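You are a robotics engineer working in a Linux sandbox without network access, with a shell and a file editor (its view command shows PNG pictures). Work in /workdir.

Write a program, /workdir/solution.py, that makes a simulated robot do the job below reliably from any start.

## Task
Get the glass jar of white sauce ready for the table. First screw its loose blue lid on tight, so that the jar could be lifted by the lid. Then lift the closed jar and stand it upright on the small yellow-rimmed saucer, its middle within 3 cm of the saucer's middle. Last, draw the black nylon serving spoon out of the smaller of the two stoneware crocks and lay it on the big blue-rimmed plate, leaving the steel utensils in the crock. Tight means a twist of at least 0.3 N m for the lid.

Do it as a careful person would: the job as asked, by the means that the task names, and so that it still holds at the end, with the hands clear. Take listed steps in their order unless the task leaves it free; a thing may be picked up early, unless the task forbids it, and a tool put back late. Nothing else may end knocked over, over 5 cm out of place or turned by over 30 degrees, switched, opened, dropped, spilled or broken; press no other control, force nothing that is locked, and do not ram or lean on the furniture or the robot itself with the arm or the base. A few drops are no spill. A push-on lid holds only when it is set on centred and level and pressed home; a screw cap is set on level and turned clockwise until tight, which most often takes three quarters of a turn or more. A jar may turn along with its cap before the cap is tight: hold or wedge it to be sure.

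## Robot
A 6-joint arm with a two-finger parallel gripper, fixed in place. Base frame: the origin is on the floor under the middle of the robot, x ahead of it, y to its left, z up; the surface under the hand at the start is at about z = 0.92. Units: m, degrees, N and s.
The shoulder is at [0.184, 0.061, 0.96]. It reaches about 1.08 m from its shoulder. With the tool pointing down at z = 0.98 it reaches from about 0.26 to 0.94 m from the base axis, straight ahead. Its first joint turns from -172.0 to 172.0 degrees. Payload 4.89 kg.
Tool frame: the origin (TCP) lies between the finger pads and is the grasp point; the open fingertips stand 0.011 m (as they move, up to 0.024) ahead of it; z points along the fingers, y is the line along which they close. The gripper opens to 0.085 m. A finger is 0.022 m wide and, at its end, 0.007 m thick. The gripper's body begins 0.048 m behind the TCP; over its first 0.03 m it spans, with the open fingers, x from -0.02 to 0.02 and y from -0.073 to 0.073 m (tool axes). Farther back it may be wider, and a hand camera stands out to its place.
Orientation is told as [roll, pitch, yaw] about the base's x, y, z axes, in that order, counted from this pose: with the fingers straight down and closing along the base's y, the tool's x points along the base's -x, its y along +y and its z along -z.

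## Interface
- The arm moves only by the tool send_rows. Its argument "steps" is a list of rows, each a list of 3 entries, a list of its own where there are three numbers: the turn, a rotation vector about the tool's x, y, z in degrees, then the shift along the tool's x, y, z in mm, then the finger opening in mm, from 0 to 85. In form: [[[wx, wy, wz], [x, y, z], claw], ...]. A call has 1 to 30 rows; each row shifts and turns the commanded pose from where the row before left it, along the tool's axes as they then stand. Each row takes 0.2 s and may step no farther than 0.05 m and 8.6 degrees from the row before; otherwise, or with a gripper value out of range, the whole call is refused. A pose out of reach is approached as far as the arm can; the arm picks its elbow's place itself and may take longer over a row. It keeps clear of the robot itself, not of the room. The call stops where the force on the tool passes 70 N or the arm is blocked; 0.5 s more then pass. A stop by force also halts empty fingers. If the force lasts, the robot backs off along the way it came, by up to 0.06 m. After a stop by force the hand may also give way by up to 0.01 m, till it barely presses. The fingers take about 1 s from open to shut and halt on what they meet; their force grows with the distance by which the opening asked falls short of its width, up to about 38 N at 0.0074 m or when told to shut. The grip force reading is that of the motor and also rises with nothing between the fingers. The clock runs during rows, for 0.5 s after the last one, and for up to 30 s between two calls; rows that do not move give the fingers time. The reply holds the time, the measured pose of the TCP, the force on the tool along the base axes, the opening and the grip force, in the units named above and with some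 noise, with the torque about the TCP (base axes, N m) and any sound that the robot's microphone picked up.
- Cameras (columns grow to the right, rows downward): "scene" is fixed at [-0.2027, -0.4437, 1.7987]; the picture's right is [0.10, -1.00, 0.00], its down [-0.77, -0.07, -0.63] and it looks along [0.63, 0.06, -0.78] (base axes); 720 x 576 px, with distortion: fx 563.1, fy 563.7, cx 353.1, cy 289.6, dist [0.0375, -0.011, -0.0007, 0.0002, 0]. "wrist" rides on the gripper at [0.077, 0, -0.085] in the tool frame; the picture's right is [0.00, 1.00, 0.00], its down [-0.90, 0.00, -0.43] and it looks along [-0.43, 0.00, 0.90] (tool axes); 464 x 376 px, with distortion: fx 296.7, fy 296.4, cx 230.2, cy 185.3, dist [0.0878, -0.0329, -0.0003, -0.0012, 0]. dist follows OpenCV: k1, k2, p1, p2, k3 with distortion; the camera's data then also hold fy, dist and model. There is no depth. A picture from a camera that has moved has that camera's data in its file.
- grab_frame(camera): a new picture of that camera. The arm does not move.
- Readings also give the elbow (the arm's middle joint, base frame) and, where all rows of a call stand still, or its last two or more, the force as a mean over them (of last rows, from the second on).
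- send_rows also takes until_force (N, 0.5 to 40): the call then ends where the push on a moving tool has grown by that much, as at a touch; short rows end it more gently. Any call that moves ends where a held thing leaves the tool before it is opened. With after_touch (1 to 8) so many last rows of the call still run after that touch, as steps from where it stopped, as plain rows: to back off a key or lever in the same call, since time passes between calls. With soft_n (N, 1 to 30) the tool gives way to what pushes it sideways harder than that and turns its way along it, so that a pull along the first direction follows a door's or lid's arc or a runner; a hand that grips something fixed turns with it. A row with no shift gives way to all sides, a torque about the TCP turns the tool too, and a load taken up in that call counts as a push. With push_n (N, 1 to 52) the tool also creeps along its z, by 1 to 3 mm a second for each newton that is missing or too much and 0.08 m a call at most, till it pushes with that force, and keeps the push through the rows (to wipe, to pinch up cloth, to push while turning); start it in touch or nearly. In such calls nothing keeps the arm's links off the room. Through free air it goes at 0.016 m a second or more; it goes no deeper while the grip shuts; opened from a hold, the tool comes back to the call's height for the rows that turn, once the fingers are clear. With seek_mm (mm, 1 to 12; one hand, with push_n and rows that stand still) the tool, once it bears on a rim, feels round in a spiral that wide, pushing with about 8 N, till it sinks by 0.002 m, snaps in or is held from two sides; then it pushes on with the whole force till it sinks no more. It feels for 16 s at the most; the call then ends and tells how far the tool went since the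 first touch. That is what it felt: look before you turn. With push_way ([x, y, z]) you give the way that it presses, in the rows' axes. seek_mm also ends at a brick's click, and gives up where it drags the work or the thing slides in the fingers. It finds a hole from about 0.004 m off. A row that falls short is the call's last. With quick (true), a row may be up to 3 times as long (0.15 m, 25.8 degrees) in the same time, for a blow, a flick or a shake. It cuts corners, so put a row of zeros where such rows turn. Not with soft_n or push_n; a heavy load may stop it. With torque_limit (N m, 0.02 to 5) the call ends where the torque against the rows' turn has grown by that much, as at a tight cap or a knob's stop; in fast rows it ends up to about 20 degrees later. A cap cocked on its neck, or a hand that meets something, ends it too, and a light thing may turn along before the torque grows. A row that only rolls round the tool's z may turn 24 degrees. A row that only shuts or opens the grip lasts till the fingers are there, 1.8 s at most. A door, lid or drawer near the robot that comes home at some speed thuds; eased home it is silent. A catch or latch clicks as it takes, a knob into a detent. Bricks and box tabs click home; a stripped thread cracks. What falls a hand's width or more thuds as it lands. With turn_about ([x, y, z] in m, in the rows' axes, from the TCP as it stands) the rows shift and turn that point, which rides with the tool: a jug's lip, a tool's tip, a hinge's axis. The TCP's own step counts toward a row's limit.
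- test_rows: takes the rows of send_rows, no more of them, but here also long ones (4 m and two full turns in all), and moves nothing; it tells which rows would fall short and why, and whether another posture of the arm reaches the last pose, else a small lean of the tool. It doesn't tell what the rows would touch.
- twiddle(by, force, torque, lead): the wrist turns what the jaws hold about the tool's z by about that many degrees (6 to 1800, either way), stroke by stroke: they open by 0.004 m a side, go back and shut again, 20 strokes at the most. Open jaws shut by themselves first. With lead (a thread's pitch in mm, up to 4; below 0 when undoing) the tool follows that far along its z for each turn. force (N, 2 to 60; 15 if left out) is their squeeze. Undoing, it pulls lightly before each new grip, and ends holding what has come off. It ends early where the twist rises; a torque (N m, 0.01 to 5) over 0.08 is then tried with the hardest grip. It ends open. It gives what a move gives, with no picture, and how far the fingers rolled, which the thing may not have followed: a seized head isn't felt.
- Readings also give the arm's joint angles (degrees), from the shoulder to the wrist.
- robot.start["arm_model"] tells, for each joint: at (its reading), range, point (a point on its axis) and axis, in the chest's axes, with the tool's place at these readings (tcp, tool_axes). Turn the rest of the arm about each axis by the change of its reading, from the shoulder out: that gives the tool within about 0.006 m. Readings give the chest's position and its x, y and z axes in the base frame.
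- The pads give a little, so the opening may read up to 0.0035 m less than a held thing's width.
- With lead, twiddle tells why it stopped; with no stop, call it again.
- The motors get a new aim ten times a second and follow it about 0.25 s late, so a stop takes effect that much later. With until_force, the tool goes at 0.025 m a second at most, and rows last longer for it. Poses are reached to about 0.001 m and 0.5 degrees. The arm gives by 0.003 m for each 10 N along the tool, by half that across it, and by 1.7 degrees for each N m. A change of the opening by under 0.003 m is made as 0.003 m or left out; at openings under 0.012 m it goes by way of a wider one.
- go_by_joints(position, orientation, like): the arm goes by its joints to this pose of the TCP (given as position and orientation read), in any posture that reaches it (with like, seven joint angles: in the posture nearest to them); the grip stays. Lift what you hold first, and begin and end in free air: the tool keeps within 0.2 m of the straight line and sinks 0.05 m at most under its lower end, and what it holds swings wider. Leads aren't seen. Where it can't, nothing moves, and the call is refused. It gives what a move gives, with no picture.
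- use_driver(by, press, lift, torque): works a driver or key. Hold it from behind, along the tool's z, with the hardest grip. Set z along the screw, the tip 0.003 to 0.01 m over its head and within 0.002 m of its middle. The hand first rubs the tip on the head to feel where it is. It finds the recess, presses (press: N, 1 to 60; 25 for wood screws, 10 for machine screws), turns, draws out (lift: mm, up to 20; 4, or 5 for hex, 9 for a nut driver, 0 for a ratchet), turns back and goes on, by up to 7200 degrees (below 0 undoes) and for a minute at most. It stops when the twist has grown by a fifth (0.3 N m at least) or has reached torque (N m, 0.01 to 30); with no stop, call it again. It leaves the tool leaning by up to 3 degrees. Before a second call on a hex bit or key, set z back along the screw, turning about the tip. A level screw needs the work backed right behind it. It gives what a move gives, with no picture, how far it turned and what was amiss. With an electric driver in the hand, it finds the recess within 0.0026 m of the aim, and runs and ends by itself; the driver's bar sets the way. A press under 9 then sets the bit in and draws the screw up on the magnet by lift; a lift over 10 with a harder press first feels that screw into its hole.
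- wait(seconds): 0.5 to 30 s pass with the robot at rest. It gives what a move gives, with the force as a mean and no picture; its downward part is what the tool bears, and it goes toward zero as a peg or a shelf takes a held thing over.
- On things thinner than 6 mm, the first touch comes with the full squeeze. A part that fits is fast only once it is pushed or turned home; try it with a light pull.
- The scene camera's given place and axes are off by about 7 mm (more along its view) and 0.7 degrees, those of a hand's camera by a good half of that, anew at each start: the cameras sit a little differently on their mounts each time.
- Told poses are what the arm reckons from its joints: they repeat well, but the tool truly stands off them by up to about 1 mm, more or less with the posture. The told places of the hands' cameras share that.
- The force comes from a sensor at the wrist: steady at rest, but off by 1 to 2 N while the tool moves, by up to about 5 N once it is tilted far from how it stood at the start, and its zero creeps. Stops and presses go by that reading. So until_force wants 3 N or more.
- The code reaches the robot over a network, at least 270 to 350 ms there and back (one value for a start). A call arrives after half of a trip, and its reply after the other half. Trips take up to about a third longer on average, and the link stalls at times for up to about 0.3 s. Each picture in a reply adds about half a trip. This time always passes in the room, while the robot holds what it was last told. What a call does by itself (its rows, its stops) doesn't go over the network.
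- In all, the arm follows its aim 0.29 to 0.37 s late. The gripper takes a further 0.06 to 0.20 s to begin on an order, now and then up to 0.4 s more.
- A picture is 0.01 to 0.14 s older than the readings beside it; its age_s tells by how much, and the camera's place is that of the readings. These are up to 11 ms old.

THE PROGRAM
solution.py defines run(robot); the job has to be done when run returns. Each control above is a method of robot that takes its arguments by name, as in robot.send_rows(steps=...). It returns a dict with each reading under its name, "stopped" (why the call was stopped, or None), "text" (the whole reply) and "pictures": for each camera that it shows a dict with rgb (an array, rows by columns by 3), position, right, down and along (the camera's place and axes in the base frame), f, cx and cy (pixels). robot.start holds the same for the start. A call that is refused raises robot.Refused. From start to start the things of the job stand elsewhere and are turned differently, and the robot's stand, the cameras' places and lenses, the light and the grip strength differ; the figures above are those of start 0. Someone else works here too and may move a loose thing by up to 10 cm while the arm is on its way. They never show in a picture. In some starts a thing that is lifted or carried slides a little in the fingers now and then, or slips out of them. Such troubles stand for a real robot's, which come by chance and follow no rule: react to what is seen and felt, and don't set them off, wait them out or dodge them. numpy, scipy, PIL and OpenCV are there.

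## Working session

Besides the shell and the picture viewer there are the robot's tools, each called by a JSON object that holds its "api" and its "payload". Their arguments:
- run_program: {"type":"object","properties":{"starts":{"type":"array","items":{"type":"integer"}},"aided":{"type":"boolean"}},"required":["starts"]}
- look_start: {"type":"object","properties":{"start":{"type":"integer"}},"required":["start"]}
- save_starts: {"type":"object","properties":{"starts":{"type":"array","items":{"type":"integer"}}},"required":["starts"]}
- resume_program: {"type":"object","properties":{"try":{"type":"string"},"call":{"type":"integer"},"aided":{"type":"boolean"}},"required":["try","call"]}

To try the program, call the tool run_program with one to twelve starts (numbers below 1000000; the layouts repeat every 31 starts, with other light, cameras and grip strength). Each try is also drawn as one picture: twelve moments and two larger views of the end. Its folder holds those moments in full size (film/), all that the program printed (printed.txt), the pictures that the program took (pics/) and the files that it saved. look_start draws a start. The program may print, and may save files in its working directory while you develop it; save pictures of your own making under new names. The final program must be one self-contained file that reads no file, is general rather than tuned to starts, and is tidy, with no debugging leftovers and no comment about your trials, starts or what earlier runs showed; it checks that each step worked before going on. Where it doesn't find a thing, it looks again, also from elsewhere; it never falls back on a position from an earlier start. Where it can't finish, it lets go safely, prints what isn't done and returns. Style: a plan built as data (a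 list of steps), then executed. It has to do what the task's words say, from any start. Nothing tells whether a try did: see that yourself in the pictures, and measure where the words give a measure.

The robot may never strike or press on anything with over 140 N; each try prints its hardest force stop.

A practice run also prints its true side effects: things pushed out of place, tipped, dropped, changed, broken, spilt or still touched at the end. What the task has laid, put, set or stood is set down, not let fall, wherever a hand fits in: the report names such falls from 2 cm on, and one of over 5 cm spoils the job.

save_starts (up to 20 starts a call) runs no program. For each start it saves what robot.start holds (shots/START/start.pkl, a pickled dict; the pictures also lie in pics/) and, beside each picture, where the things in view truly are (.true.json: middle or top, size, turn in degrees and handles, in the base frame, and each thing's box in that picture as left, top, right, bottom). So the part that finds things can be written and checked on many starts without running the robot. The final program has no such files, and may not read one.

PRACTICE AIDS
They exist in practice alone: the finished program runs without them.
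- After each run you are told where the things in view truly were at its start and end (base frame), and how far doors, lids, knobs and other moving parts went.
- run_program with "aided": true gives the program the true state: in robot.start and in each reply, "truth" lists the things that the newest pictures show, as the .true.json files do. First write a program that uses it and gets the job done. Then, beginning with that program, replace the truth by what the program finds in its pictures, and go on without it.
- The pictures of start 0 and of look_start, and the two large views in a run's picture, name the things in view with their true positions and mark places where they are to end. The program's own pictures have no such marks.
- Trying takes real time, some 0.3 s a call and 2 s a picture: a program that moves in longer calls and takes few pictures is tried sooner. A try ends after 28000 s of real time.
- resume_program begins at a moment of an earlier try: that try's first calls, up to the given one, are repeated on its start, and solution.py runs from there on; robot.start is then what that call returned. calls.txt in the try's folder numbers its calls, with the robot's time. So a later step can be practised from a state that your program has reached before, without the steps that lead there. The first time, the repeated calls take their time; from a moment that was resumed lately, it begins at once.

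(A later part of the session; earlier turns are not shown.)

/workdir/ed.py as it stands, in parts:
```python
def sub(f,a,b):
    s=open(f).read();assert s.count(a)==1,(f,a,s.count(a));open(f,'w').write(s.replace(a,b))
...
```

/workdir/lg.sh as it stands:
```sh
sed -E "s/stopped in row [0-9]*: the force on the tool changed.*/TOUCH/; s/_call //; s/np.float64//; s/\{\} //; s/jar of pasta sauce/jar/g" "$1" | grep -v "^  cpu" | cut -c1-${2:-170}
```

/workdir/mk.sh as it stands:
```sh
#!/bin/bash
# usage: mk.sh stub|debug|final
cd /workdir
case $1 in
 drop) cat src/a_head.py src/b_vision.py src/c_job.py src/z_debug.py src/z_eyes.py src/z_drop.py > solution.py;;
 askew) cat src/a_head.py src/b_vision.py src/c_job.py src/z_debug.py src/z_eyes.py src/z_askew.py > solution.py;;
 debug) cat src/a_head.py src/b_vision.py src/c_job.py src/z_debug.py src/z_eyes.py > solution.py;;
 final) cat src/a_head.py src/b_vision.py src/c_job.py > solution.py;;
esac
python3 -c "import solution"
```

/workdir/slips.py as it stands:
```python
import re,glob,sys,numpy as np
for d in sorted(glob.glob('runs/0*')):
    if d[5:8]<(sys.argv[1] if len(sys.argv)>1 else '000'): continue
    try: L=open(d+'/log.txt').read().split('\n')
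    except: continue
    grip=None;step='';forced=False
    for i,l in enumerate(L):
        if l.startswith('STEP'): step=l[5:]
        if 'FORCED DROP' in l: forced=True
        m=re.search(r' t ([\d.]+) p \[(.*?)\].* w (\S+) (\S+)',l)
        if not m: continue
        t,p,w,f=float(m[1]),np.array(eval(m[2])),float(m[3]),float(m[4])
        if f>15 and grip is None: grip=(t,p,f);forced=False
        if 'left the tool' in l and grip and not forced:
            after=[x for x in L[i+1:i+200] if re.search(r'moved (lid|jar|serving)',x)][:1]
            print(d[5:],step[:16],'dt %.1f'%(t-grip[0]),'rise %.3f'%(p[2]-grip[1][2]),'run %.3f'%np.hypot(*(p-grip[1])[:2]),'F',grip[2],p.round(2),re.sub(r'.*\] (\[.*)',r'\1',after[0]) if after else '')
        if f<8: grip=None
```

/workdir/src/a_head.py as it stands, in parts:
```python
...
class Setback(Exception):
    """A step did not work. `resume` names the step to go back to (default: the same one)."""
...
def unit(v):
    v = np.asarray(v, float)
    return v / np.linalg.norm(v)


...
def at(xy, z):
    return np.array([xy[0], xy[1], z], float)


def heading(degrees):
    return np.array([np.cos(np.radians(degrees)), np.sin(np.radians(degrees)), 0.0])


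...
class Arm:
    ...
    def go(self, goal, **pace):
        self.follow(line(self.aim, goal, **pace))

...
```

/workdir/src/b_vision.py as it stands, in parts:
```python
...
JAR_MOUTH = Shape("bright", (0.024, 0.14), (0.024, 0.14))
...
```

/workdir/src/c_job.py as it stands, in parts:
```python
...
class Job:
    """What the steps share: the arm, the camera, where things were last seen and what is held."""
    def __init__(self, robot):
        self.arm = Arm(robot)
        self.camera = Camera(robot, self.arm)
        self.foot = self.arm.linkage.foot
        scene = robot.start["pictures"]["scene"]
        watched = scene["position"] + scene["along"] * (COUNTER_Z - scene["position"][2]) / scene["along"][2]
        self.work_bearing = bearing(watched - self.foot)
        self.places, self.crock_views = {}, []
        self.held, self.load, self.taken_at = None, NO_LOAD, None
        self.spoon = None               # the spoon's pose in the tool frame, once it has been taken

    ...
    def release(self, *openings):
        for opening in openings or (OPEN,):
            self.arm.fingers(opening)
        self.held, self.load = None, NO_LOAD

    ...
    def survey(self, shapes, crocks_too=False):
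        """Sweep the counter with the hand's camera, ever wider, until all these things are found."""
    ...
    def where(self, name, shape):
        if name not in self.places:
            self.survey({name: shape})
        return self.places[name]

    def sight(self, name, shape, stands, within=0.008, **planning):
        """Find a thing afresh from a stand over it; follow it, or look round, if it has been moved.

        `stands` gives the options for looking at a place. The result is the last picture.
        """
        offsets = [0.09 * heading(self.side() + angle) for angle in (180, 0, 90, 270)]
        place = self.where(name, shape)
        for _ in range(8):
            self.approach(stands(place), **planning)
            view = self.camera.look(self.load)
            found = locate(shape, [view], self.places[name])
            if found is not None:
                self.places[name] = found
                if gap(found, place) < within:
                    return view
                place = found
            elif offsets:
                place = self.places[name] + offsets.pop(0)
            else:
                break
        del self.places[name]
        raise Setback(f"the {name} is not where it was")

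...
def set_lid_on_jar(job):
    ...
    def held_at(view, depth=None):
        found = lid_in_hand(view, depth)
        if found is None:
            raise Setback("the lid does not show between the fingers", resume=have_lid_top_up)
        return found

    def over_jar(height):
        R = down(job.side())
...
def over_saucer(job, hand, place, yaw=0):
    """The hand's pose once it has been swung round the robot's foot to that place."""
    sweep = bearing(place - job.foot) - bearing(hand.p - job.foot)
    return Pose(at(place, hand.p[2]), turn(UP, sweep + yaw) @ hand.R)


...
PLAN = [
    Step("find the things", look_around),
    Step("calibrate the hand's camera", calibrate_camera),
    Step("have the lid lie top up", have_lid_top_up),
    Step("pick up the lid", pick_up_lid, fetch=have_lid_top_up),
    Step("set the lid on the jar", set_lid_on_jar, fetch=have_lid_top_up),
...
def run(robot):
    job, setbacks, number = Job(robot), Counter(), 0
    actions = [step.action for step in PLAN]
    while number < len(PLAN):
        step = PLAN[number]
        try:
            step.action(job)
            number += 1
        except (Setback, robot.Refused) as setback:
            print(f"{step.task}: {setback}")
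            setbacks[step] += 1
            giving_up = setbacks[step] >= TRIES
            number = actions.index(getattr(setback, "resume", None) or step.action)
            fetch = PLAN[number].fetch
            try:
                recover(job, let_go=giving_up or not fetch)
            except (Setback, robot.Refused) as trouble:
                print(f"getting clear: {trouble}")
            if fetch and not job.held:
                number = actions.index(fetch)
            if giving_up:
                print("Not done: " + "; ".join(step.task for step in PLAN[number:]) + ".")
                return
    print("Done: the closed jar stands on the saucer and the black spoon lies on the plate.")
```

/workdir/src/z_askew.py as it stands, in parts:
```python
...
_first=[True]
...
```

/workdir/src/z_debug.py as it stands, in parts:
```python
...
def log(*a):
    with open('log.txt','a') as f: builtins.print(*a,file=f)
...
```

View /workdir/runs/033_start106/film.png

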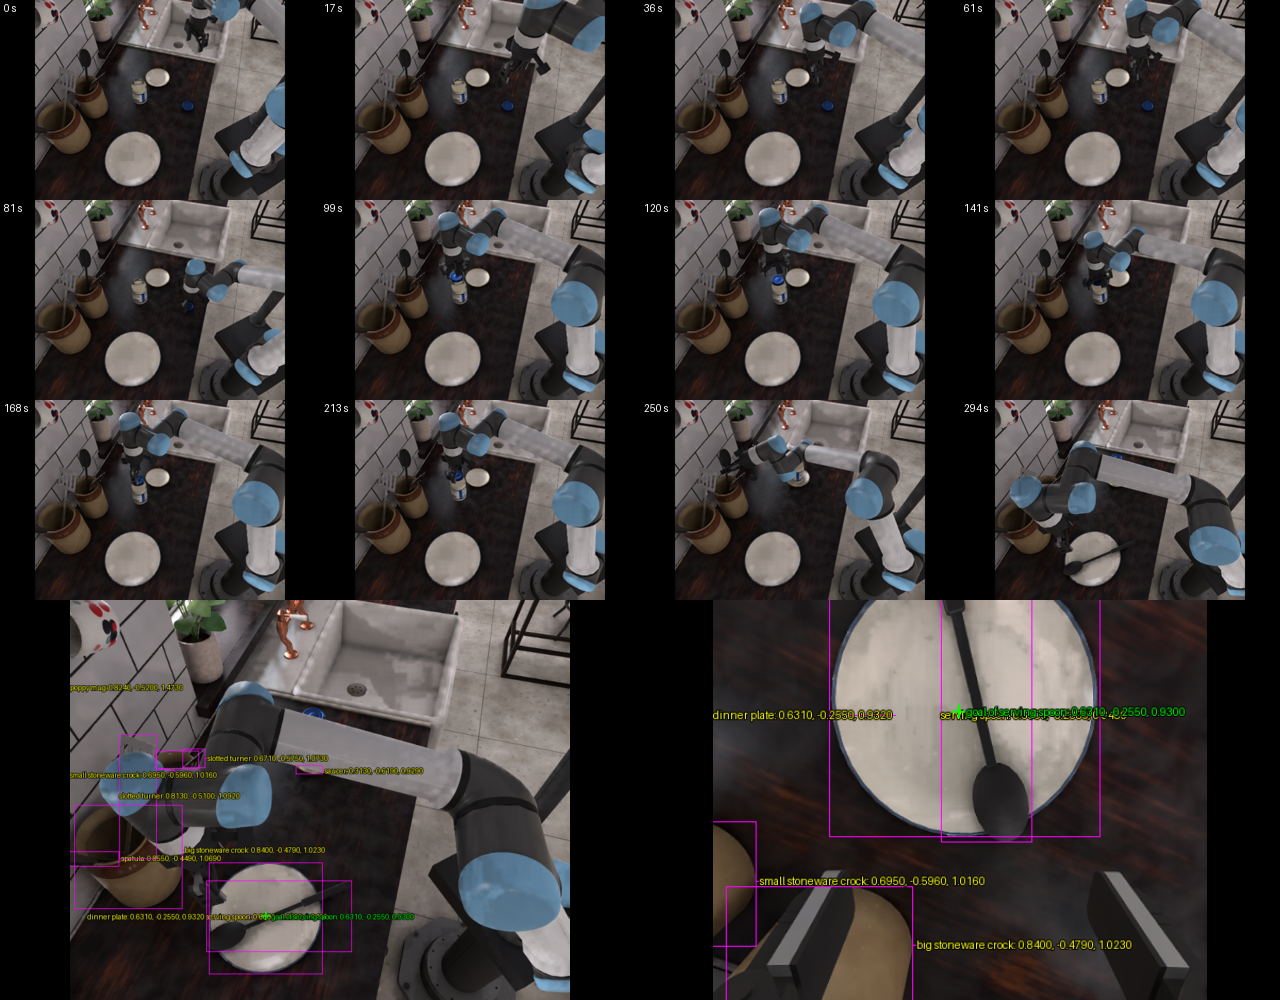

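```bash
cd /workdir && for d in runs/0[123]*; do [ -f $d/log.txt ] && sed -n '1,/STEP set the lid/p' $d/log.txt | grep -E "moved (jar|lid|saucer|dinner|small)" | head -1 | sed "s|^|$d |"; done | head; echo ---; grep -E "moved (saucer|dinner|small)" runs/0[123]*/log.txt | head; python3 slips.py | tail -30
```

```text
runs/016_start13      moved lid [0.265, -0.371, 0.927] [0.175, -0.495, 0.927] 131.0 180
runs/018_start13      moved lid [0.175, -0.495, 0.927] [0.187, -0.549, 1.163] -109.0 37
runs/025_start46      moved dinner plate [0.532, -0.204, 0.932] [0.523, -0.199, 0.932] 140.0 0
runs/027_start69      moved lid [0.325, -0.24, 0.927] [0.344, -0.226, 0.927] 123.0 0
---
runs/025_start46/log.txt:     moved dinner plate [0.532, -0.204, 0.932] [0.523, -0.199, 0.932] 140.0 0
016_start13 pick up the lid dt 3.2 rise 0.158 run 0.000 F 41.8 [ 0.26 -0.37  1.1 ] [0.175, -0.495, 0.927] 131.0 180
020_start13 have the lid lie dt 2.5 rise 0.034 run 0.000 F 42.3 [ 0.17 -0.49  0.98] 
022_start32 pick up the lid dt 2.6 rise 0.119 run 0.000 F 21.1 [ 0.35 -0.36  1.06] 
022_start40 lift the jar dt 2.6 rise 0.038 run 0.001 F 33.2 [ 0.51 -0.39  1.11] [0.096, -0.529, 1.036] -56.0 1
022_start41 lift the jar dt 2.0 rise 0.038 run 0.000 F 33.6 [ 0.44 -0.57  1.11] [0.236, -0.704, 1.037] -154.0 0
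023_start32 lay the spoon on dt 14.0 rise 0.086 run 0.303 F 17.7 [ 0.61 -0.42  1.23] [0.688, -0.524, 0.929] -50.0 28
026_start43 have the spoon i dt 2.8 rise 0.131 run 0.001 F 41.7 [ 0.52 -0.47  1.08] [0.528, -0.419, 0.924] -35.0 180
026_start49 have the spoon i dt 2.0 rise 0.080 run 0.001 F 41.0 [ 0.49 -0.69  1.03] [0.561, -0.691, 0.924] 2.0 0
027_start66 lift the jar dt 2.2 rise 0.038 run 0.000 F 24.3 [ 0.37 -0.63  1.11] [0.355, -0.649, 0.999] -37.0 0
027_start66 stand the jar on dt 6.4 rise 0.039 run 0.080 F 24.4 [ 0.32 -0.7   1.12] [0.355, -0.649, 0.999] -37.0 0
027_start69 pick up the lid dt 3.5 rise 0.189 run 0.001 F 24.4 [ 0.33 -0.24  1.13] [0.344, -0.226, 0.927] 123.0 0
027_start69 set the lid on t dt 6.0 rise 0.196 run 0.075 F 24.8 [ 0.39 -0.29  1.14] [0.193, -0.274, 0.927] 102.0 180
027_start69 lift the jar dt 2.3 rise 0.038 run 0.000 F 24.9 [ 0.42 -0.44  1.12] [0.394, -0.618, 1.036] 78.0 0
028_start75 pick up the lid dt 1.9 rise 0.083 run 0.001 F 40.4 [ 0.27 -0.37  1.02] [0.447, -0.599, 1.141] 116.0 10
029_start64 lift the jar dt 1.8 rise 0.038 run 0.000 F 38.8 [ 0.4  -0.55  1.11] [0.399, -0.542, 0.999] -44.0 0
030_start78 pick up the lid dt 3.8 rise 0.190 run 0.001 F 39.1 [ 0.28 -0.36  1.13] 
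031_start79 have the lid lie dt 2.6 rise 0.041 run 0.001 F 35.0 [ 0.44 -0.39  0.99] [0.442, -0.389, 0.927] 126.0 180
032_start94 stand the jar on dt 6.9 rise 0.038 run 0.145 F 23.6 [ 0.36 -0.51  1.11] [0.417, -0.486, 0.999] -9.0 0
033_start107 stand the jar on dt 6.6 rise 0.038 run 0.120 F 20.8 [ 0.26 -0.63  1.11] [0.329, -0.612, 0.999] 40.0 0
033_start80 stand the jar on dt 6.4 rise 0.038 run 0.111 F 29.5 [ 0.29 -0.63  1.12] [0.332, -0.588, 0.999] -96.0 0
```

```bash
cd /workdir && cat > /tmp/e4.py <<'EOF'
from ed import *
sub(J,'''            raise Setback("the lid does not show between the fingers", resume=have_lid_top_up)
''','''            raise Setback("the lid does not show between the fingers", resume=have_lid_top_up)
        if found[2] < -0.008:
            raise Setback("the lid has slid far up the fingers", resume=have_lid_top_up)
''')
sub(J,'self.places, self.crock_views = {}, []','self.places, self.lost, self.crock_views = {}, set(), []')
sub(J,'''        if name not in self.places:
            self.survey({name: shape})
''','''        if name in self.lost:
            self.survey({name: shape})
            self.lost.remove(name)
''')
sub(J,'        del self.places[name]\n        raise','        self.lost.add(name)\n        raise')
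sub(J,'''        except (Setback, robot.Refused) as setback:''','''        except troubles as setback:''')
sub(J,'''            except (Setback, robot.Refused) as trouble:''','''            except troubles as trouble:''')
sub(J,'''    actions = [step.action for step in PLAN]
''','''    actions = [step.action for step in PLAN]
    troubles = (Setback, robot.Refused, ValueError)     # the last: a fit to a picture that breaks down
''')
EOF
PYTHONPATH=. python3 /tmp/e4.py
cat > src/z_move.py <<'EOF'

# ---- development only: pretend that things stood elsewhere when they were last seen
_rng=np.random.default_rng();_done=set();_sg=Job.sight
def _sg2(job,name,shape,stands,*a,**k):
    key=(name,[f.function for f in _inspect.stack() if f.function in [s.action.__name__ for s in PLAN]][-1])
    if key not in _done and shape is not JAR_MOUTH and _rng.random()<0.6:
        d=_rng.uniform(0.05,0.1)*heading(_rng.uniform(0,360));job.places[name]=job.places[name]+d;log('FORCED MOVE',key,d)
    _done.add(key)
    return _sg(job,name,shape,stands,*a,**k)
Job.sight=_sg2
EOF
sed -i 's|^ debug)| move) cat src/a_head.py src/b_vision.py src/c_job.py src/z_debug.py src/z_eyes.py src/z_move.py > solution.py;;\n debug)|' mk.sh && ./mk.sh move
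```

```text
(no output)
```

{"api": "run_program", "payload": {"starts": [111,112,124,125,126,127], "aided": true}}

```text
start 111: the program ran to its end; ended at 308 s after 191 calls; force stops 0; side effects: none; picture: runs/034_start111/film.png
truly, at the start (base frame, m): jar of pasta sauce middle [0.364, -0.544, 0.999], turned -75.0 degrees; saucer middle [0.244, -0.672, 0.929], turned -57.0 degrees; serving spoon middle [0.685, -0.626, 1.077], turned -130.0 degrees; dinner plate middle [0.467, -0.218, 0.932], turned 146.0 degrees; lid middle [0.271, -0.455, 0.927], turned 135.0 degrees
truly, at the end (base frame, m): jar of pasta sauce middle [0.243, -0.672, 1.006], turned -102.0 degrees; saucer middle [0.244, -0.672, 0.929], turned -57.0 degrees; serving spoon middle [0.433, -0.206, 0.947], turned -24.0 degrees; dinner plate middle [0.467, -0.218, 0.932], turned 146.0 degrees; slotted turner middle [0.671, -0.575, 1.073], turned 115.0 degrees; slotted turner middle [0.813, -0.511, 1.092], turned -150.0 degrees; spatula middle [0.855, -0.449, 1.069], turned 29.0 degrees; serving spoon middle [0.718, -0.584, 1.064], turned -1.0 degrees; big stoneware crock middle [0.84, -0.479, 1.023], turned 135.0 degrees; small stoneware crock middle [0.694, -0.596, 1.016], turned 135.0 degrees
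truly, parts that move: sink-side top drawer slides from 0 (shut) to 420 (open) mm: 0 at the start, 0 to 0 on the way, 0 at the end
Done: the closed jar stands on the saucer and the black spoon lies on the plate.

start 112: the program ran to its end; ended at 430 s after 288 calls; force stops 0; side effects: none; picture: runs/034_start112/film.png
truly, at the start (base frame, m): jar of pasta sauce middle [0.308, -0.404, 0.999], turned 102.0 degrees; saucer middle [0.24, -0.63, 0.929], turned 53.0 degrees; serving spoon middle [0.614, -0.626, 1.077], turned -130.0 degrees; dinner plate middle [0.438, -0.18, 0.932], turned -38.0 degrees; lid middle [0.265, -0.301, 0.927], turned 135.0 degrees; slotted turner middle [0.6, -0.576, 1.073], turned 117.0 degrees
truly, at the end (base frame, m): jar of pasta sauce middle [0.24, -0.631, 1.006], turned 68.0 degrees; serving spoon middle [0.411, -0.167, 0.948], turned -20.0 degrees; dinner plate middle [0.438, -0.18, 0.932], turned -38.0 degrees; spatula middle [0.785, -0.449, 1.069], turned 29.0 degrees; slotted turner middle [0.6, -0.576, 1.073], turned 116.0 degrees; slotted turner middle [0.743, -0.512, 1.092], turned -150.0 degrees; big stoneware crock middle [0.769, -0.479, 1.023], turned 135.0 degrees; serving spoon middle [0.647, -0.584, 1.064], turned -1.0 degrees
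truly, parts that move: hot tap turns from 0 (shut) to 80 (open) degrees: 0 at the start, 0 to 0 on the way, 0 at the end; tap spout turns from -45 (shut) to 45 (open) degrees: 0 at the start, 0 to 0 on the way, 0 at the end
pick up the lid: there is no clear way for the arm
stand the jar on the saucer: the held thing slipped out of the fingers
Done: the closed jar stands on the saucer and the black spoon lies on the plate.

start 124: the program ran to its end; ended at 523 s after 329 calls; force stops 0; side effects: none; picture: runs/034_start124/film.png
truly, at the start (base frame, m): jar of pasta sauce middle [0.452, -0.564, 0.999], turned 55.0 degrees; saucer middle [0.288, -0.747, 0.929], turned -70.0 degrees; serving spoon middle [0.614, -0.696, 1.077], turned -130.0 degrees; dinner plate middle [0.471, -0.221, 0.932], turned -176.0 degrees; lid middle [0.185, -0.452, 0.927], turned 135.0 degrees
truly, at the end (base frame, m): jar of pasta sauce middle [0.288, -0.747, 1.006], turned 27.0 degrees; saucer middle [0.288, -0.747, 0.929], turned -70.0 degrees; serving spoon middle [0.448, -0.211, 0.948], turned -25.0 degrees; dinner plate middle [0.471, -0.221, 0.932], turned -176.0 degrees; spatula middle [0.785, -0.52, 1.069], turned 29.0 degrees; slotted turner middle [0.743, -0.582, 1.092], turned -150.0 degrees; slotted turner middle [0.6, -0.647, 1.074], turned 116.0 degrees; big stoneware crock middle [0.769, -0.55, 1.023], turned 135.0 degrees; serving spoon middle [0.647, -0.656, 1.063], turned -2.0 degrees
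truly, parts that move: blind cord pull turns from -1 (shut) to 40 (open) degrees: 0 at the start, 0 to 0 on the way, 0 at the end; hot tap turns from 0 (shut) to 80 (open) degrees: 0 at the start, 0 to 0 on the way, 0 at the end
stand the jar on the saucer: the held thing slipped out of the fingers
Done: the closed jar stands on the saucer and the black spoon lies on the plate.

start 125: the program ran to its end; ended at 313 s after 203 calls; force stops 0; side effects: none; picture: runs/034_start125/film.png
truly, at the start (base frame, m): jar of pasta sauce middle [0.487, -0.445, 0.999], turned 16.0 degrees; saucer middle [0.231, -0.539, 0.929], turned -92.0 degrees; serving spoon middle [0.685, -0.696, 1.077], turned -130.0 degrees; dinner plate middle [0.669, -0.208, 0.932], turned 135.0 degrees; lid middle [0.351, -0.356, 0.927], turned 135.0 degrees
truly, at the end (base frame, m): jar of pasta sauce middle [0.232, -0.538, 1.006], turned -29.0 degrees; saucer middle [0.231, -0.539, 0.929], turned -92.0 degrees; serving spoon middle [0.638, -0.2, 0.948], turned -4.0 degrees; dinner plate middle [0.669, -0.208, 0.932], turned 135.0 degrees; spatula middle [0.855, -0.519, 1.07], turned 29.0 degrees; slotted turner middle [0.814, -0.582, 1.092], turned -150.0 degrees; big stoneware crock middle [0.84, -0.55, 1.023], turned 135.0 degrees; slotted turner middle [0.672, -0.647, 1.073], turned 115.0 degrees; serving spoon middle [0.718, -0.656, 1.064], turned -2.0 degrees; coral pattern mug middle [0.935, -0.482, 1.473], turned -134.0 degrees
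Done: the closed jar stands on the saucer and the black spoon lies on the plate.

start 126: the program ran to its end; ended at 389 s after 256 calls; force stops 0; side effects: none; picture: runs/034_start126/film.png
truly, at the start (base frame, m): jar of pasta sauce middle [0.401, -0.542, 0.999], turned -15.0 degrees; saucer middle [0.162, -0.757, 0.93], turned 136.0 degrees; serving spoon middle [0.649, -0.661, 1.077], turned -130.0 degrees; dinner plate middle [0.508, -0.233, 0.932], turned -21.0 degrees
truly, at the end (base frame, m): jar of pasta sauce middle [0.162, -0.757, 1.007], turned -55.0 degrees; saucer middle [0.162, -0.757, 0.93], turned 136.0 degrees; serving spoon middle [0.484, -0.219, 0.948], turned -22.0 degrees; dinner plate middle [0.508, -0.233, 0.932], turned -21.0 degrees; spatula middle [0.82, -0.484, 1.069], turned 29.0 degrees; slotted turner middle [0.778, -0.545, 1.092], turned -151.0 degrees; slotted turner middle [0.635, -0.611, 1.073], turned 116.0 degrees; big stoneware crock middle [0.805, -0.515, 1.023], turned 135.0 degrees; serving spoon middle [0.682, -0.618, 1.064], turned 0.0 degrees; small stoneware crock middle [0.659, -0.631, 1.016], turned 135.0 degrees
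truly, parts that move: hot tap turns from 0 (shut) to 80 (open) degrees: 0 at the start, 0 to 0 on the way, 0 at the end; tap spout turns from -45 (shut) to 45 (open) degrees: 0 at the start, 0 to 0 on the way, 0 at the end
stand the jar on the saucer: there is no clear way for the arm
Done: the closed jar stands on the saucer and the black spoon lies on the plate.

start 127: the program ran to its end; ended at 356 s after 220 calls; force stops 0; side effects: none; picture: runs/034_start127/film.png
truly, at the start (base frame, m): jar of pasta sauce middle [0.333, -0.466, 0.999], turned -122.0 degrees; saucer middle [0.132, -0.674, 0.929], turned 73.0 degrees; serving spoon middle [0.614, -0.626, 1.077], turned -130.0 degrees; dinner plate middle [0.518, -0.199, 0.932], turned 51.0 degrees; lid middle [0.225, -0.341, 0.927], turned 135.0 degrees
truly, at the end (base frame, m): jar of pasta sauce middle [0.133, -0.672, 1.006], turned -161.0 degrees; saucer middle [0.132, -0.674, 0.929], turned 74.0 degrees; serving spoon middle [0.5, -0.184, 0.948], turned -30.0 degrees; dinner plate middle [0.518, -0.199, 0.932], turned 51.0 degrees; spatula middle [0.785, -0.449, 1.069], turned 29.0 degrees; slotted turner middle [0.743, -0.51, 1.092], turned -150.0 degrees; slotted turner middle [0.6, -0.576, 1.073], turned 116.0 degrees; big stoneware crock middle [0.769, -0.479, 1.023], turned 135.0 degrees; serving spoon middle [0.647, -0.584, 1.064], turned -1.0 degrees; small stoneware crock middle [0.624, -0.595, 1.016], turned 135.0 degrees; poppy mug middle [0.753, -0.52, 1.473], turned -133.0 degrees
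truly, parts that move: sink-side top drawer slides from 0 (shut) to 420 (open) mm: 0 at the start, 0 to 0 on the way, 0 at the end; blind cord pull turns from -1 (shut) to 40 (open) degrees: 0 at the start, 0 to 0 on the way, 0 at the end
Done: the closed jar stands on the saucer and the black spoon lies on the plate.
```

```bash
cd /workdir && python3 slips.py 034; for s in 112 124 126; do echo == $s; ./lg.sh runs/034_start$s/log.txt 140 | grep -E "STEP|FORCED|SETBACK|None|moved jar|find_thing" | tail -n +5 | tr -s ' ' | head -48; done
```

```text
034_start112 stand the jar on dt 6.6 rise 0.037 run 0.115 F 33.0 [ 0.28 -0.51  1.12] [0.296, -0.46, 0.999] 80.0 0
034_start124 stand the jar on dt 6.5 rise 0.038 run 0.090 F 29.2 [ 0.4  -0.64  1.11] [0.437, -0.591, 0.999] 42.0 0
== 112
 find_thing LID 0.83 [ 0.2653 -0.2975] err [0.3 3.5]
STEP calibrate the hand's camera
FORCED MOVE ('lid', 'calibrate_camera') [-0.0142201 -0.08733989 0. ]
STEP have the lid lie top up
FORCED MOVE ('lid', 'have_lid_top_up') [0.0694603 0.01190124 0. ]
STEP pick up the lid
FORCED MOVE ('lid', 'pick_up_lid') [-0.0129937 -0.06141506 0. ]
SETBACK NoWay('there is no clear way for the arm')
STEP have the lid lie top up
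STEP pick up the lid
STEP set the lid on the jar
STEP screw the lid tight
FORCED MOVE ('jar', 'screw_lid_tight') [ 0.06994242 -0.0158982 0. ]
STEP lift the jar
FORCED MOVE ('saucer', 'lift_jar') [0.04834118 0.01748062 0. ]
FORCED MOVE ('jar', 'lift_jar') [-0.06050151 -0.01565722 0. ]
STEP stand the jar on the saucer
FORCED MOVE ('saucer', 'stand_jar_on_saucer') [-0.05075971 -0.04274137 0. ]
SETBACK Setback('the held thing slipped out of the fingers')
STEP lift the jar
 moved jar [0.306, -0.403, 0.999] [0.296, -0.46, 0.999] 80.0 0
STEP stand the jar on the saucer
 moved jar [0.296, -0.46, 0.999] [0.24, -0.631, 1.037] 68.0 0
STEP check the jar on the saucer
FORCED MOVE ('jar', 'check_jar') [ 0.0619245 -0.04795889 0. ]
 moved jar [0.24, -0.631, 1.037] [0.24, -0.631, 1.006] 68.0 0
STEP take hold of the black spoon
STEP draw the spoon out of the crock
STEP have the spoon in the hand
STEP lay the spoon on the plate
STEP check the spoon on the plate
== 124
 find_thing LID 0.87 [ 0.188 -0.4511] err [3. 0.9]
STEP calibrate the hand's camera
FORCED MOVE ('lid', 'calibrate_camera') [-0.03982644 -0.06750913 0. ]
STEP have the lid lie top up
FORCED MOVE ('lid', 'have_lid_top_up') [-0.01293806 -0.04979166 0. ]
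STEP pick up the lid
STEP set the lid on the jar
FORCED MOVE ('jar', 'set_lid_on_jar') [-0.07721792 0.04217662 0. ]
STEP screw the lid tight
FORCED MOVE ('jar', 'screw_lid_tight') [-0.02403301 -0.04672854 0. ]
STEP lift the jar
FORCED MOVE ('saucer', 'lift_jar') [ 0.05117644 -0.00344143 0. ]
STEP stand the jar on the saucer
SETBACK Setback('the held thing slipped out of the fingers')
STEP lift the jar
 moved jar [0.452, -0.566, 0.999] [0.437, -0.591, 0.999] 42.0 0
STEP stand the jar on the saucer
 moved jar [0.437, -0.591, 0.999] [0.287, -0.747, 1.036] 27.0 0
STEP check the jar on the saucer
FORCED MOVE ('jar', 'check_jar') [ 0.0897866 -0.02028423 0. ]
 moved jar [0.287, -0.747, 1.036] [0.288, -0.747, 1.006] 27.0 0
STEP take hold of the black spoon
STEP draw the spoon out of the crock
STEP have the spoon in the hand
STEP lay the spoon on the plate
FORCED MOVE ('plate', 'lay_spoon_on_plate') [0.00285512 0.05771866 0. ]
STEP check the spoon on the plate
FORCED MOVE ('plate', 'check_spoon') [-0.02113311 -0.09201776 0. ]
== 126
 find_thing LID 0.85 [ 0.1596 -0.4832] err [ 3.6 -3.2]
STEP calibrate the hand's camera
FORCED MOVE ('lid', 'calibrate_camera') [ 0.03798974 -0.08995206 0. ]
STEP have the lid lie top up
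STEP pick up the lid
FORCED MOVE ('lid', 'pick_up_lid') [0.07095497 0.0348422 0. ]
STEP set the lid on the jar
FORCED MOVE ('jar', 'set_lid_on_jar') [-0.0328215 0.06195011 0. ]
STEP screw the lid tight
FORCED MOVE ('jar', 'screw_lid_tight') [0.02937878 0.08104808 0. ]
STEP lift the jar
FORCED MOVE ('jar', 'lift_jar') [0.07593342 0.04693083 0. ]
STEP stand the jar on the saucer
FORCED MOVE ('saucer', 'stand_jar_on_saucer') [-0.00758137 -0.07303869 0. ]
SETBACK NoWay('there is no clear way for the arm')
STEP lift the jar
STEP stand the jar on the saucer
 moved jar [0.4, -0.541, 0.999] [0.162, -0.757, 1.036] -55.0 0
STEP check the jar on the saucer
FORCED MOVE ('jar', 'check_jar') [-0.07214624 -0.02944314 0. ]
 moved jar [0.162, -0.757, 1.036] [0.162, -0.757, 1.007] -55.0 0
STEP take hold of the black spoon
STEP draw the spoon out of the crock
STEP have the spoon in the hand
STEP lay the spoon on the plate
STEP check the spoon on the plate
FORCED MOVE ('plate', 'check_spoon') [-0.04130367 -0.04556462 0. ]
```

```bash
cd /workdir && cat > src/z_jar.py <<'EOF'

# ---- development only: let the jar go over the saucer's rim once, and stop after the jar's steps
_rng=np.random.default_rng();_first=[True];_sg=Job.sight
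def _sg2(job,name,shape,stands,*a,**k):
    if _first[0] and job.held=='jar':
        _first[0]=False;arm=job.arm;d=_rng.uniform(0.025,0.105);s=job.places['saucer']
        arm.go(over_saucer(job,arm.aim,s+d*unit(at(arm.aim.p-s,0))),step=0.02);log('FORCED DROP',d)
        job.release();raise Setback('forced drop',resume=lift_jar)
    return _sg(job,name,shape,stands,*a,**k)
Job.sight=_sg2
PLAN=PLAN[:9]
EOF
sed -i 's|^ debug)| jar) cat src/a_head.py src/b_vision.py src/c_job.py src/z_debug.py src/z_eyes.py src/z_jar.py > solution.py;;\n debug)|' mk.sh && ./mk.sh jar
```

```text
(no output)
```

{"api": "run_program", "payload": {"starts": [128,129,130,131,132,133,134,135], "aided": true}}

```text
start 128: the program ran to its end; ended at 363 s after 283 calls; force stops 0; side effects: none; picture: runs/035_start128/film.png
truly, at the start (base frame, m): jar of pasta sauce middle [0.371, -0.627, 0.999], turned -21.0 degrees; saucer middle [0.258, -0.781, 0.929], turned -124.0 degrees; serving spoon middle [0.685, -0.696, 1.077], turned -130.0 degrees; dinner plate middle [0.506, -0.397, 0.932], turned 62.0 degrees
truly, at the end (base frame, m): jar of pasta sauce middle [0.251, -0.794, 1.006], turned -51.0 degrees; saucer middle [0.252, -0.793, 0.929], turned -120.0 degrees; serving spoon middle [0.685, -0.696, 1.077], turned -130.0 degrees; dinner plate middle [0.506, -0.397, 0.932], turned 62.0 degrees; lid middle [0.251, -0.794, 1.082], turned 175.0 degrees; hot tap middle [0.168, -1.137, 1.079], turned to 0.0 degrees (shut 0.0, open 80.0); geranium pot middle [0.467, -1.07, 1.183], turned 135.0 degrees
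truly, parts that move: hot tap turns from 0 (shut) to 80 (open) degrees: 0 at the start, 0 to 0 on the way, 0 at the end
calibrate the hand's camera: the arm did not get where it was sent (it fell short)
stand the jar on the saucer: forced drop
Done: the closed jar stands on the saucer and the black spoon lies on the plate.

start 129: the program ran to its end; ended at 1048 s after 1425 calls; force stops 0; side effects: pasta sauce jar tipped; pasta sauce jar was dropped, not set down; picture: runs/035_start129/film.png
truly, at the start (base frame, m): jar of pasta sauce middle [0.485, -0.597, 0.999], turned 127.0 degrees; saucer middle [0.236, -0.683, 0.929], turned 176.0 degrees; serving spoon middle [0.685, -0.696, 1.077], turned -130.0 degrees; dinner plate middle [0.591, -0.27, 0.932], turned -164.0 degrees; lid middle [0.257, -0.45, 0.927], turned 135.0 degrees
truly, at the end (base frame, m): jar of pasta sauce middle [0.411, -0.632, 0.958], turned 117.0 degrees; saucer middle [0.235, -0.693, 0.929], turned -171.0 degrees; serving spoon middle [0.685, -0.696, 1.077], turned -130.0 degrees; dinner plate middle [0.591, -0.27, 0.932], turned -164.0 degrees
stand the jar on the saucer: forced drop
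lift the jar: could not find the jar
lift the jar: could not find the jar
lift the jar: could not find the jar
lift the jar: could not find the jar
Not done: lift the jar; stand the jar on the saucer; check the jar on the saucer.

start 130: the program ran to its end; ended at 564 s after 593 calls; force stops 0; side effects: none; picture: runs/035_start130/film.png
truly, at the start (base frame, m): jar of pasta sauce middle [0.453, -0.373, 0.999], turned -92.0 degrees; saucer middle [0.185, -0.516, 0.929], turned -62.0 degrees; serving spoon middle [0.685, -0.626, 1.077], turned -130.0 degrees; dinner plate middle [0.544, -0.137, 0.932], turned 133.0 degrees; lid middle [0.277, -0.359, 0.927], turned 135.0 degrees
truly, at the end (base frame, m): jar of pasta sauce middle [0.283, -0.468, 0.999], turned -126.0 degrees; saucer middle [0.185, -0.517, 0.929], turned -61.0 degrees; serving spoon middle [0.685, -0.626, 1.077], turned -130.0 degrees; dinner plate middle [0.544, -0.137, 0.932], turned 133.0 degrees
truly, parts that move: sink-side top drawer slides from 0 (shut) to 420 (open) mm: 0 at the start, 0 to 0 on the way, 0 at the end
stand the jar on the saucer: forced drop
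lift the jar: the lid is not on the jar
have the lid lie top up: the lid is not where it was
have the lid lie top up: could not find the lid
have the lid lie top up: could not find the lid
have the lid lie top up: could not find the lid
Not done: have the lid lie top up; pick up the lid; set the lid on the jar; screw the lid tight; lift the jar; stand the jar on the saucer; check the jar on the saucer.

start 131: the program ran to its end; ended at 601 s after 711 calls; force stops 0; side effects: pasta sauce jar tipped; pasta sauce jar was dropped, not set down; picture: runs/035_start131/film.png
truly, at the start (base frame, m): jar of pasta sauce middle [0.418, -0.441, 0.999], turned 106.0 degrees; saucer middle [0.392, -0.617, 0.929], turned 49.0 degrees; serving spoon middle [0.649, -0.59, 1.077], turned -130.0 degrees; dinner plate middle [0.643, -0.092, 0.932], turned 135.0 degrees
truly, at the end (base frame, m): jar of pasta sauce middle [0.443, -0.453, 0.958], turned 164.0 degrees; saucer middle [0.394, -0.618, 0.929], turned 50.0 degrees; serving spoon middle [0.649, -0.59, 1.077], turned -130.0 degrees; dinner plate middle [0.643, -0.092, 0.932], turned 135.0 degrees
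truly, parts that move: sink-side top drawer slides from 0 (shut) to 420 (open) mm: 0 at the start, 0 to 0 on the way, 0 at the end; blind cord pull turns from -1 (shut) to 40 (open) degrees: 0 at the start, 0 to 0 on the way, 0 at the end; hot tap turns from 0 (shut) to 80 (open) degrees: 0 at the start, 0 to 0 on the way, 0 at the end
stand the jar on the saucer: forced drop
lift the jar: the jar has been moved
lift the jar: the jar has been moved
lift the jar: could not find the jar
lift the jar: could not find the jar
Not done: lift the jar; stand the jar on the saucer; check the jar on the saucer.

start 132: the program ran to its end; ended at 443 s after 444 calls; force stops 0; side effects: none; picture: runs/035_start132/film.png
truly, at the start (base frame, m): jar of pasta sauce middle [0.317, -0.489, 0.999], turned 5.0 degrees; saucer middle [0.048, -0.564, 0.929], turned -95.0 degrees; serving spoon middle [0.614, -0.626, 1.077], turned -130.0 degrees; dinner plate middle [0.576, -0.16, 0.932], turned 135.0 degrees; lid middle [0.257, -0.308, 0.927], turned 135.0 degrees
truly, at the end (base frame, m): jar of pasta sauce middle [0.005, -0.56, 1.01], turned -51.0 degrees; saucer middle [0.025, -0.556, 0.929], turned -109.0 degrees; serving spoon middle [0.614, -0.626, 1.077], turned -130.0 degrees; dinner plate middle [0.576, -0.16, 0.932], turned 135.0 degrees; lid middle [0.019, -0.559, 1.084], turned 169.0 degrees
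stand the jar on the saucer: forced drop
lift the jar: could not find the jar
Done: the closed jar stands on the saucer and the black spoon lies on the plate.

start 133: the program ran to its end; ended at 449 s after 440 calls; force stops 0; side effects: none; picture: runs/035_start133/film.png
truly, at the start (base frame, m): jar of pasta sauce middle [0.508, -0.392, 0.999], turned 2.0 degrees; saucer middle [0.095, -0.531, 0.929], turned -87.0 degrees; serving spoon middle [0.649, -0.661, 1.077], turned -130.0 degrees; dinner plate middle [0.61, -0.197, 0.932], turned 135.0 degrees; lid middle [0.291, -0.345, 0.927], turned 135.0 degrees
truly, at the end (base frame, m): jar of pasta sauce middle [0.097, -0.525, 1.006], turned -53.0 degrees; saucer middle [0.098, -0.529, 0.929], turned -88.0 degrees; serving spoon middle [0.649, -0.661, 1.077], turned -130.0 degrees; dinner plate middle [0.61, -0.197, 0.932], turned 135.0 degrees; lid middle [0.097, -0.525, 1.082], turned 170.0 degrees
truly, parts that move: sink-side top drawer slides from 0 (shut) to 420 (open) mm: 0 at the start, 0 to 0 on the way, 0 at the end
stand the jar on the saucer: forced drop
lift the jar: could not find the jar
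Done: the closed jar stands on the saucer and the black spoon lies on the plate.

start 134: the program ran to its end; ended at 415 s after 346 calls; force stops 0; side effects: none; picture: runs/035_start134/film.png
truly, at the start (base frame, m): jar of pasta sauce middle [0.444, -0.573, 0.999], turned -122.0 degrees; saucer middle [0.236, -0.703, 0.929], turned 17.0 degrees; serving spoon middle [0.72, -0.661, 1.077], turned -130.0 degrees; dinner plate middle [0.529, -0.371, 0.932], turned 39.0 degrees; lid middle [0.285, -0.469, 0.927], turned 135.0 degrees
truly, at the end (base frame, m): jar of pasta sauce middle [0.234, -0.694, 1.006], turned -175.0 degrees; saucer middle [0.236, -0.703, 0.929], turned 17.0 degrees; serving spoon middle [0.72, -0.661, 1.077], turned -130.0 degrees; dinner plate middle [0.529, -0.371, 0.932], turned 39.0 degrees; lid middle [0.234, -0.694, 1.082], turned -180.0 degrees; geranium pot middle [0.502, -1.035, 1.183], turned 135.0 degrees
truly, parts that move: sink-side top drawer slides from 0 (shut) to 420 (open) mm: 0 at the start, 0 to 0 on the way, 0 at the end
stand the jar on the saucer: forced drop
lift the jar: could not find the jar
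Done: the closed jar stands on the saucer and the black spoon lies on the plate.

start 135: the program ran to its end; ended at 468 s after 412 calls; force stops 0; side effects: none; picture: runs/035_start135/film.png
truly, at the start (base frame, m): jar of pasta sauce middle [0.487, -0.45, 0.999], turned 6.0 degrees; saucer middle [0.366, -0.717, 0.929], turned 9.0 degrees; serving spoon middle [0.685, -0.626, 1.077], turned -130.0 degrees; dinner plate middle [0.573, -0.185, 0.932], turned -39.0 degrees; slotted turner middle [0.671, -0.576, 1.073], turned 117.0 degrees; lid middle [0.255, -0.382, 0.927], turned 135.0 degrees; serving spoon middle [0.718, -0.585, 1.064], turned -1.0 degrees; slotted turner middle [0.814, -0.512, 1.092], turned -149.0 degrees; small stoneware crock middle [0.694, -0.595, 1.016], turned 135.0 degrees; spatula middle [0.855, -0.449, 1.07], turned 29.0 degrees
truly, at the end (base frame, m): jar of pasta sauce middle [0.377, -0.719, 1.006], turned -24.0 degrees; saucer middle [0.377, -0.713, 0.929], turned 17.0 degrees; serving spoon middle [0.685, -0.626, 1.077], turned -130.0 degrees; dinner plate middle [0.573, -0.185, 0.932], turned -39.0 degrees; lid middle [0.377, -0.719, 1.082], turned -164.0 degrees; slotted turner middle [0.671, -0.576, 1.073], turned 117.0 degrees; geranium pot middle [0.467, -0.999, 1.183], turned 135.0 degrees; serving spoon middle [0.718, -0.585, 1.064], turned -1.0 degrees; small stoneware crock middle [0.694, -0.595, 1.016], turned 135.0 degrees; hot tap middle [0.168, -1.066, 1.079], turned to 0.0 degrees (shut 0.0, open 80.0)
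truly, parts that move: hot tap turns from 0 (shut) to 80 (open) degrees: 0 at the start, 0 to 0 on the way, 0 at the end; tap spout turns from -45 (shut) to 45 (open) degrees: 0 at the start, 0 to 0 on the way, 0 at the end
stand the jar on the saucer: forced drop
lift the jar: could not find the jar
check the jar on the saucer: the jar is not in the middle of the saucer
Done: the closed jar stands on the saucer and the black spoon lies on the plate.
```

```bash
cd /workdir; for s in 128 129 130 131 132 133 134 135; do echo == $s; ./lg.sh runs/035_start$s/log.txt 120 | sed -n '/FORCED/,$p' | grep -E "FORCED|SETBACK|locate|moved (jar|lid|sauc)|find_thing" | tr -s ' ' | uniq | head -17; done
```

```text
== 128
FORCED DROP 0.09699494078128798
SETBACK Setback('forced drop')
 moved jar [0.369, -0.629, 0.999] [0.321, -0.696, 0.999] -44.0 0
 moved saucer [0.258, -0.781, 0.929] [0.252, -0.793, 0.929] -120.0 0
 moved lid [0.369, -0.629, 1.075] [0.321, -0.696, 1.075] -178.0 0
 locate SAUCER 0.80 [ 0.2493 -0.7934] err [-2.7 -0.4]
 locate LID_ON_JAR 0.25 None 
 locate LID_ON_JAR 0.13 None 
 locate LID_ON_JAR 0.79 [ 0.319 -0.6966] err [-2. -0.6]
 locate LID_ON_JAR 0.80 [ 0.3187 -0.6957] err [-2.3 0.3]
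 locate LID_ON_JAR 0.81 [ 0.3186 -0.6959] err [-2.4 0.1]
 moved jar [0.321, -0.696, 0.999] [0.251, -0.794, 1.036] -51.0 0
 moved lid [0.321, -0.696, 1.075] [0.251, -0.794, 1.112] 175.0 0
 locate SAUCER 0.69 [ 0.2497 -0.7931] err [-2.3 -0.1]
 moved jar [0.251, -0.794, 1.036] [0.251, -0.794, 1.006] -51.0 0
 moved lid [0.251, -0.794, 1.112] [0.251, -0.794, 1.082] 175.0 0
 locate LID_ON_JAR 0.78 [ 0.2474 -0.7978] err [-3.6 -3.8]
== 129
FORCED DROP 0.0725521304673363
SETBACK Setback('forced drop')
 moved jar [0.485, -0.597, 0.999] [0.411, -0.632, 0.958] 117.0 90
 moved saucer [0.236, -0.683, 0.929] [0.235, -0.693, 0.929] -171.0 0
 moved lid [0.485, -0.597, 1.074] [0.478, -0.597, 0.958] 118.0 90
 locate SAUCER 0.80 [ 0.2353 -0.6926] err [0.3 0.4]
 locate LID_ON_JAR 0.35 None 
 locate LID_ON_JAR 0.38 None 
 locate LID_ON_JAR 0.47 [ 0.4868 -0.608 ] err [ 8.8 -11. ]
 locate LID_ON_JAR 0.30 None 
 locate LID_ON_JAR 0.31 None 
 find_thing JAR 0.43 None 
 find_thing JAR 0.41 None 
 find_thing JAR 0.37 None 
SETBACK Setback('could not find the jar')
 locate SAUCER 0.80 [ 0.2354 -0.6925] err [0.4 0.5]
 find_thing LID_ON_JAR 0.13 None 
== 130
FORCED DROP 0.09979678339245332
SETBACK Setback('forced drop')
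 moved jar [0.455, -0.374, 0.999] [0.283, -0.468, 0.999] -126.0 0
 moved lid [0.455, -0.374, 1.075] [0.283, -0.468, 1.075] -169.0 0
 locate SAUCER 0.80 [ 0.1854 -0.5181] err [ 0.4 -1.1]
 locate LID_ON_JAR 0.34 None 
 locate LID_ON_JAR 0.20 None 
 locate LID_ON_JAR 0.07 None 
 locate LID_ON_JAR 0.05 None 
 locate LID_ON_JAR 0.34 None 
 find_thing JAR 0.53 None 
 find_thing JAR 0.58 [ 0.282 -0.4668] err [-1. 1.2]
 locate JAR 0.69 [ 0.2828 -0.4676] err [-0.2 0.4]
SETBACK Setback('the lid is not on the jar')
 locate LID 0.09 None 
 locate LID 0.00 None 
 locate LID 0.06 None 
== 131
FORCED DROP 0.053403315752086455
SETBACK Setback('forced drop')
 moved jar [0.422, -0.442, 0.999] [0.443, -0.453, 0.958] 164.0 90
 moved lid [0.422, -0.442, 1.075] [0.464, -0.381, 0.958] 165.0 90
 locate SAUCER 0.80 [ 0.3935 -0.6195] err [-0.5 -1.5]
 locate LID_ON_JAR 0.42 None 
 locate LID_ON_JAR 0.53 [ 0.4124 -0.4834] err [ -51.6 -102.4]
 locate LID_ON_JAR 0.47 [ 0.4267 -0.4838] err [ -37.3 -102.8]
 locate LID_ON_JAR 0.49 [ 0.4312 -0.4836] err [ -32.8 -102.6]
 locate LID_ON_JAR 0.34 None 
SETBACK Setback('the jar has been moved')
 locate SAUCER 0.80 [ 0.3936 -0.6197] err [-0.4 -1.7]
 locate LID_ON_JAR 0.47 [ 0.4315 -0.4835] err [ -32.5 -102.5]
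 locate LID_ON_JAR 0.36 None 
SETBACK Setback('the jar has been moved')
 locate SAUCER 0.80 [ 0.3938 -0.6197] err [-0.2 -1.7]
 locate LID_ON_JAR 0.45 None 
== 132
FORCED DROP 0.06414517912551926
SETBACK Setback('forced drop')
 moved jar [0.314, -0.488, 0.999] [0.139, -0.53, 1.003] -39.0 19
 moved saucer [0.048, -0.564, 0.929] [0.025, -0.556, 0.929] -109.0 0
 moved lid [0.314, -0.488, 1.074] [0.162, -0.522, 1.075] -179.0 19
 locate SAUCER 0.77 [ 0.0261 -0.5564] err [ 1.1 -0.4]
 locate LID_ON_JAR 0.11 None 
 locate LID_ON_JAR 0.14 None 
 locate LID_ON_JAR 0.17 None 
 locate LID_ON_JAR 0.10 None 
 locate LID_ON_JAR 0.04 None 
 find_thing JAR 0.47 None 
 find_thing JAR 0.44 None 
 find_thing JAR 0.41 None 
SETBACK Setback('could not find the jar')
 locate SAUCER 0.78 [ 0.0265 -0.5562] err [ 1.5 -0.2]
 find_thing LID_ON_JAR 0.85 [ 0.1631 -0.5229] err [ 1.1 -0.9]
== 133
FORCED DROP 0.030038987153949624
SETBACK Setback('forced drop')
 moved jar [0.508, -0.394, 0.999] [0.116, -0.527, 1.009] -53.0 5
 moved saucer [0.095, -0.531, 0.929] [0.098, -0.529, 0.929] -88.0 0
 moved lid [0.508, -0.394, 1.074] [0.11, -0.529, 1.084] 169.0 5
 locate SAUCER 0.61 [ 0.0978 -0.5299] err [-0.2 -0.9]
 locate LID_ON_JAR 0.19 None 
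 locate LID_ON_JAR 0.31 None 
 locate LID_ON_JAR 0.09 None 
 locate LID_ON_JAR 0.00 None 
 locate LID_ON_JAR 0.09 None 
 find_thing JAR 0.47 None 
 find_thing JAR 0.43 None 
SETBACK Setback('could not find the jar')
 locate SAUCER 0.77 [ 0.098 -0.5297] err [-0. -0.7]
 find_thing LID_ON_JAR 0.84 [ 0.1075 -0.5353] err [-2.5 -6.3]
 locate LID_ON_JAR 0.80 [ 0.1091 -0.5293] err [-0.9 -0.3]
== 134
FORCED DROP 0.02922174206122425
SETBACK Setback('forced drop')
 moved jar [0.449, -0.571, 0.999] [0.253, -0.697, 1.009] -171.0 6
 moved lid [0.449, -0.571, 1.074] [0.247, -0.703, 1.084] -177.0 6
 locate SAUCER 0.76 [ 0.237 -0.7033] err [ 1. -0.3]
 locate LID_ON_JAR 0.30 None 
 locate LID_ON_JAR 0.01 None 
 locate LID_ON_JAR 0.27 None 
 locate LID_ON_JAR 0.24 None 
 locate LID_ON_JAR 0.38 None 
 find_thing JAR 0.39 None 
 find_thing JAR 0.37 None 
 find_thing JAR 0.35 None 
SETBACK Setback('could not find the jar')
 locate SAUCER 0.75 [ 0.2367 -0.7037] err [ 0.7 -0.7]
 find_thing LID_ON_JAR 0.72 [ 0.2494 -0.7089] err [ 2.4 -5.9]
 locate LID_ON_JAR 0.80 [ 0.2495 -0.7043] err [ 2.5 -1.3]
== 135
FORCED DROP 0.07979693459622894
SETBACK Setback('forced drop')
 moved jar [0.488, -0.452, 0.999] [0.404, -0.602, 1.003] -20.0 23
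 moved saucer [0.366, -0.717, 0.929] [0.377, -0.713, 0.929] 17.0 0
 moved lid [0.488, -0.452, 1.074] [0.409, -0.573, 1.073] -163.0 23
 locate SAUCER 0.72 [ 0.3748 -0.7137] err [-2.2 -0.7]
 locate LID_ON_JAR 0.29 None 
 locate LID_ON_JAR 0.21 None 
 locate LID_ON_JAR 0.24 None 
 locate LID_ON_JAR 0.34 None 
 locate LID_ON_JAR 0.21 None 
 find_thing JAR 0.50 None 
 find_thing JAR 0.49 None 
 find_thing JAR 0.42 None 
SETBACK Setback('could not find the jar')
 locate SAUCER 0.73 [ 0.3754 -0.7134] err [-1.6 -0.4]
 find_thing LID_ON_JAR 0.79 [ 0.408 -0.5721] err [-1. 0.9]
```

```bash
cd /workdir && ./lg.sh runs/035_start128/log.txt 200 | sed -n '/STEP calibrate/,/SETBACK/p' | tail -8
```

```text
    1 t 296.3 p [0.3659, -0.6289, 1.078] F [1.5, 0.7, 2.9] Tz 0.0 w 0.06 38.5 j7 -10.9
    5 t 298.3 p [0.3656, -0.6296, 1.1153] F [0.2, 0.1, -7.0] Tz 0.01 w 0.06 38.5 j7 -11.0
    burden   t 300.2 p [0.3656, -0.6296, 1.1152] F [-0.2, -0.1, -7.0] Tz 0.0 w 0.06 39.2 j7 -11.0
STEP stand the jar on the saucer
    5 t 302.3 p [0.3123, -0.7036, 1.1149] F [0.1, 0.0, -7.5] Tz 0.0 w 0.06 38.6 j7 -10.4
FORCED DROP 0.09699494078128798
    1 t 304.0 p [0.3124, -0.7039, 1.1153] F [0.3, 0.1, -0.2] Tz 0.01 w 0.0852 0.0 j7 -10.5
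SETBACK Setback('forced drop')
```

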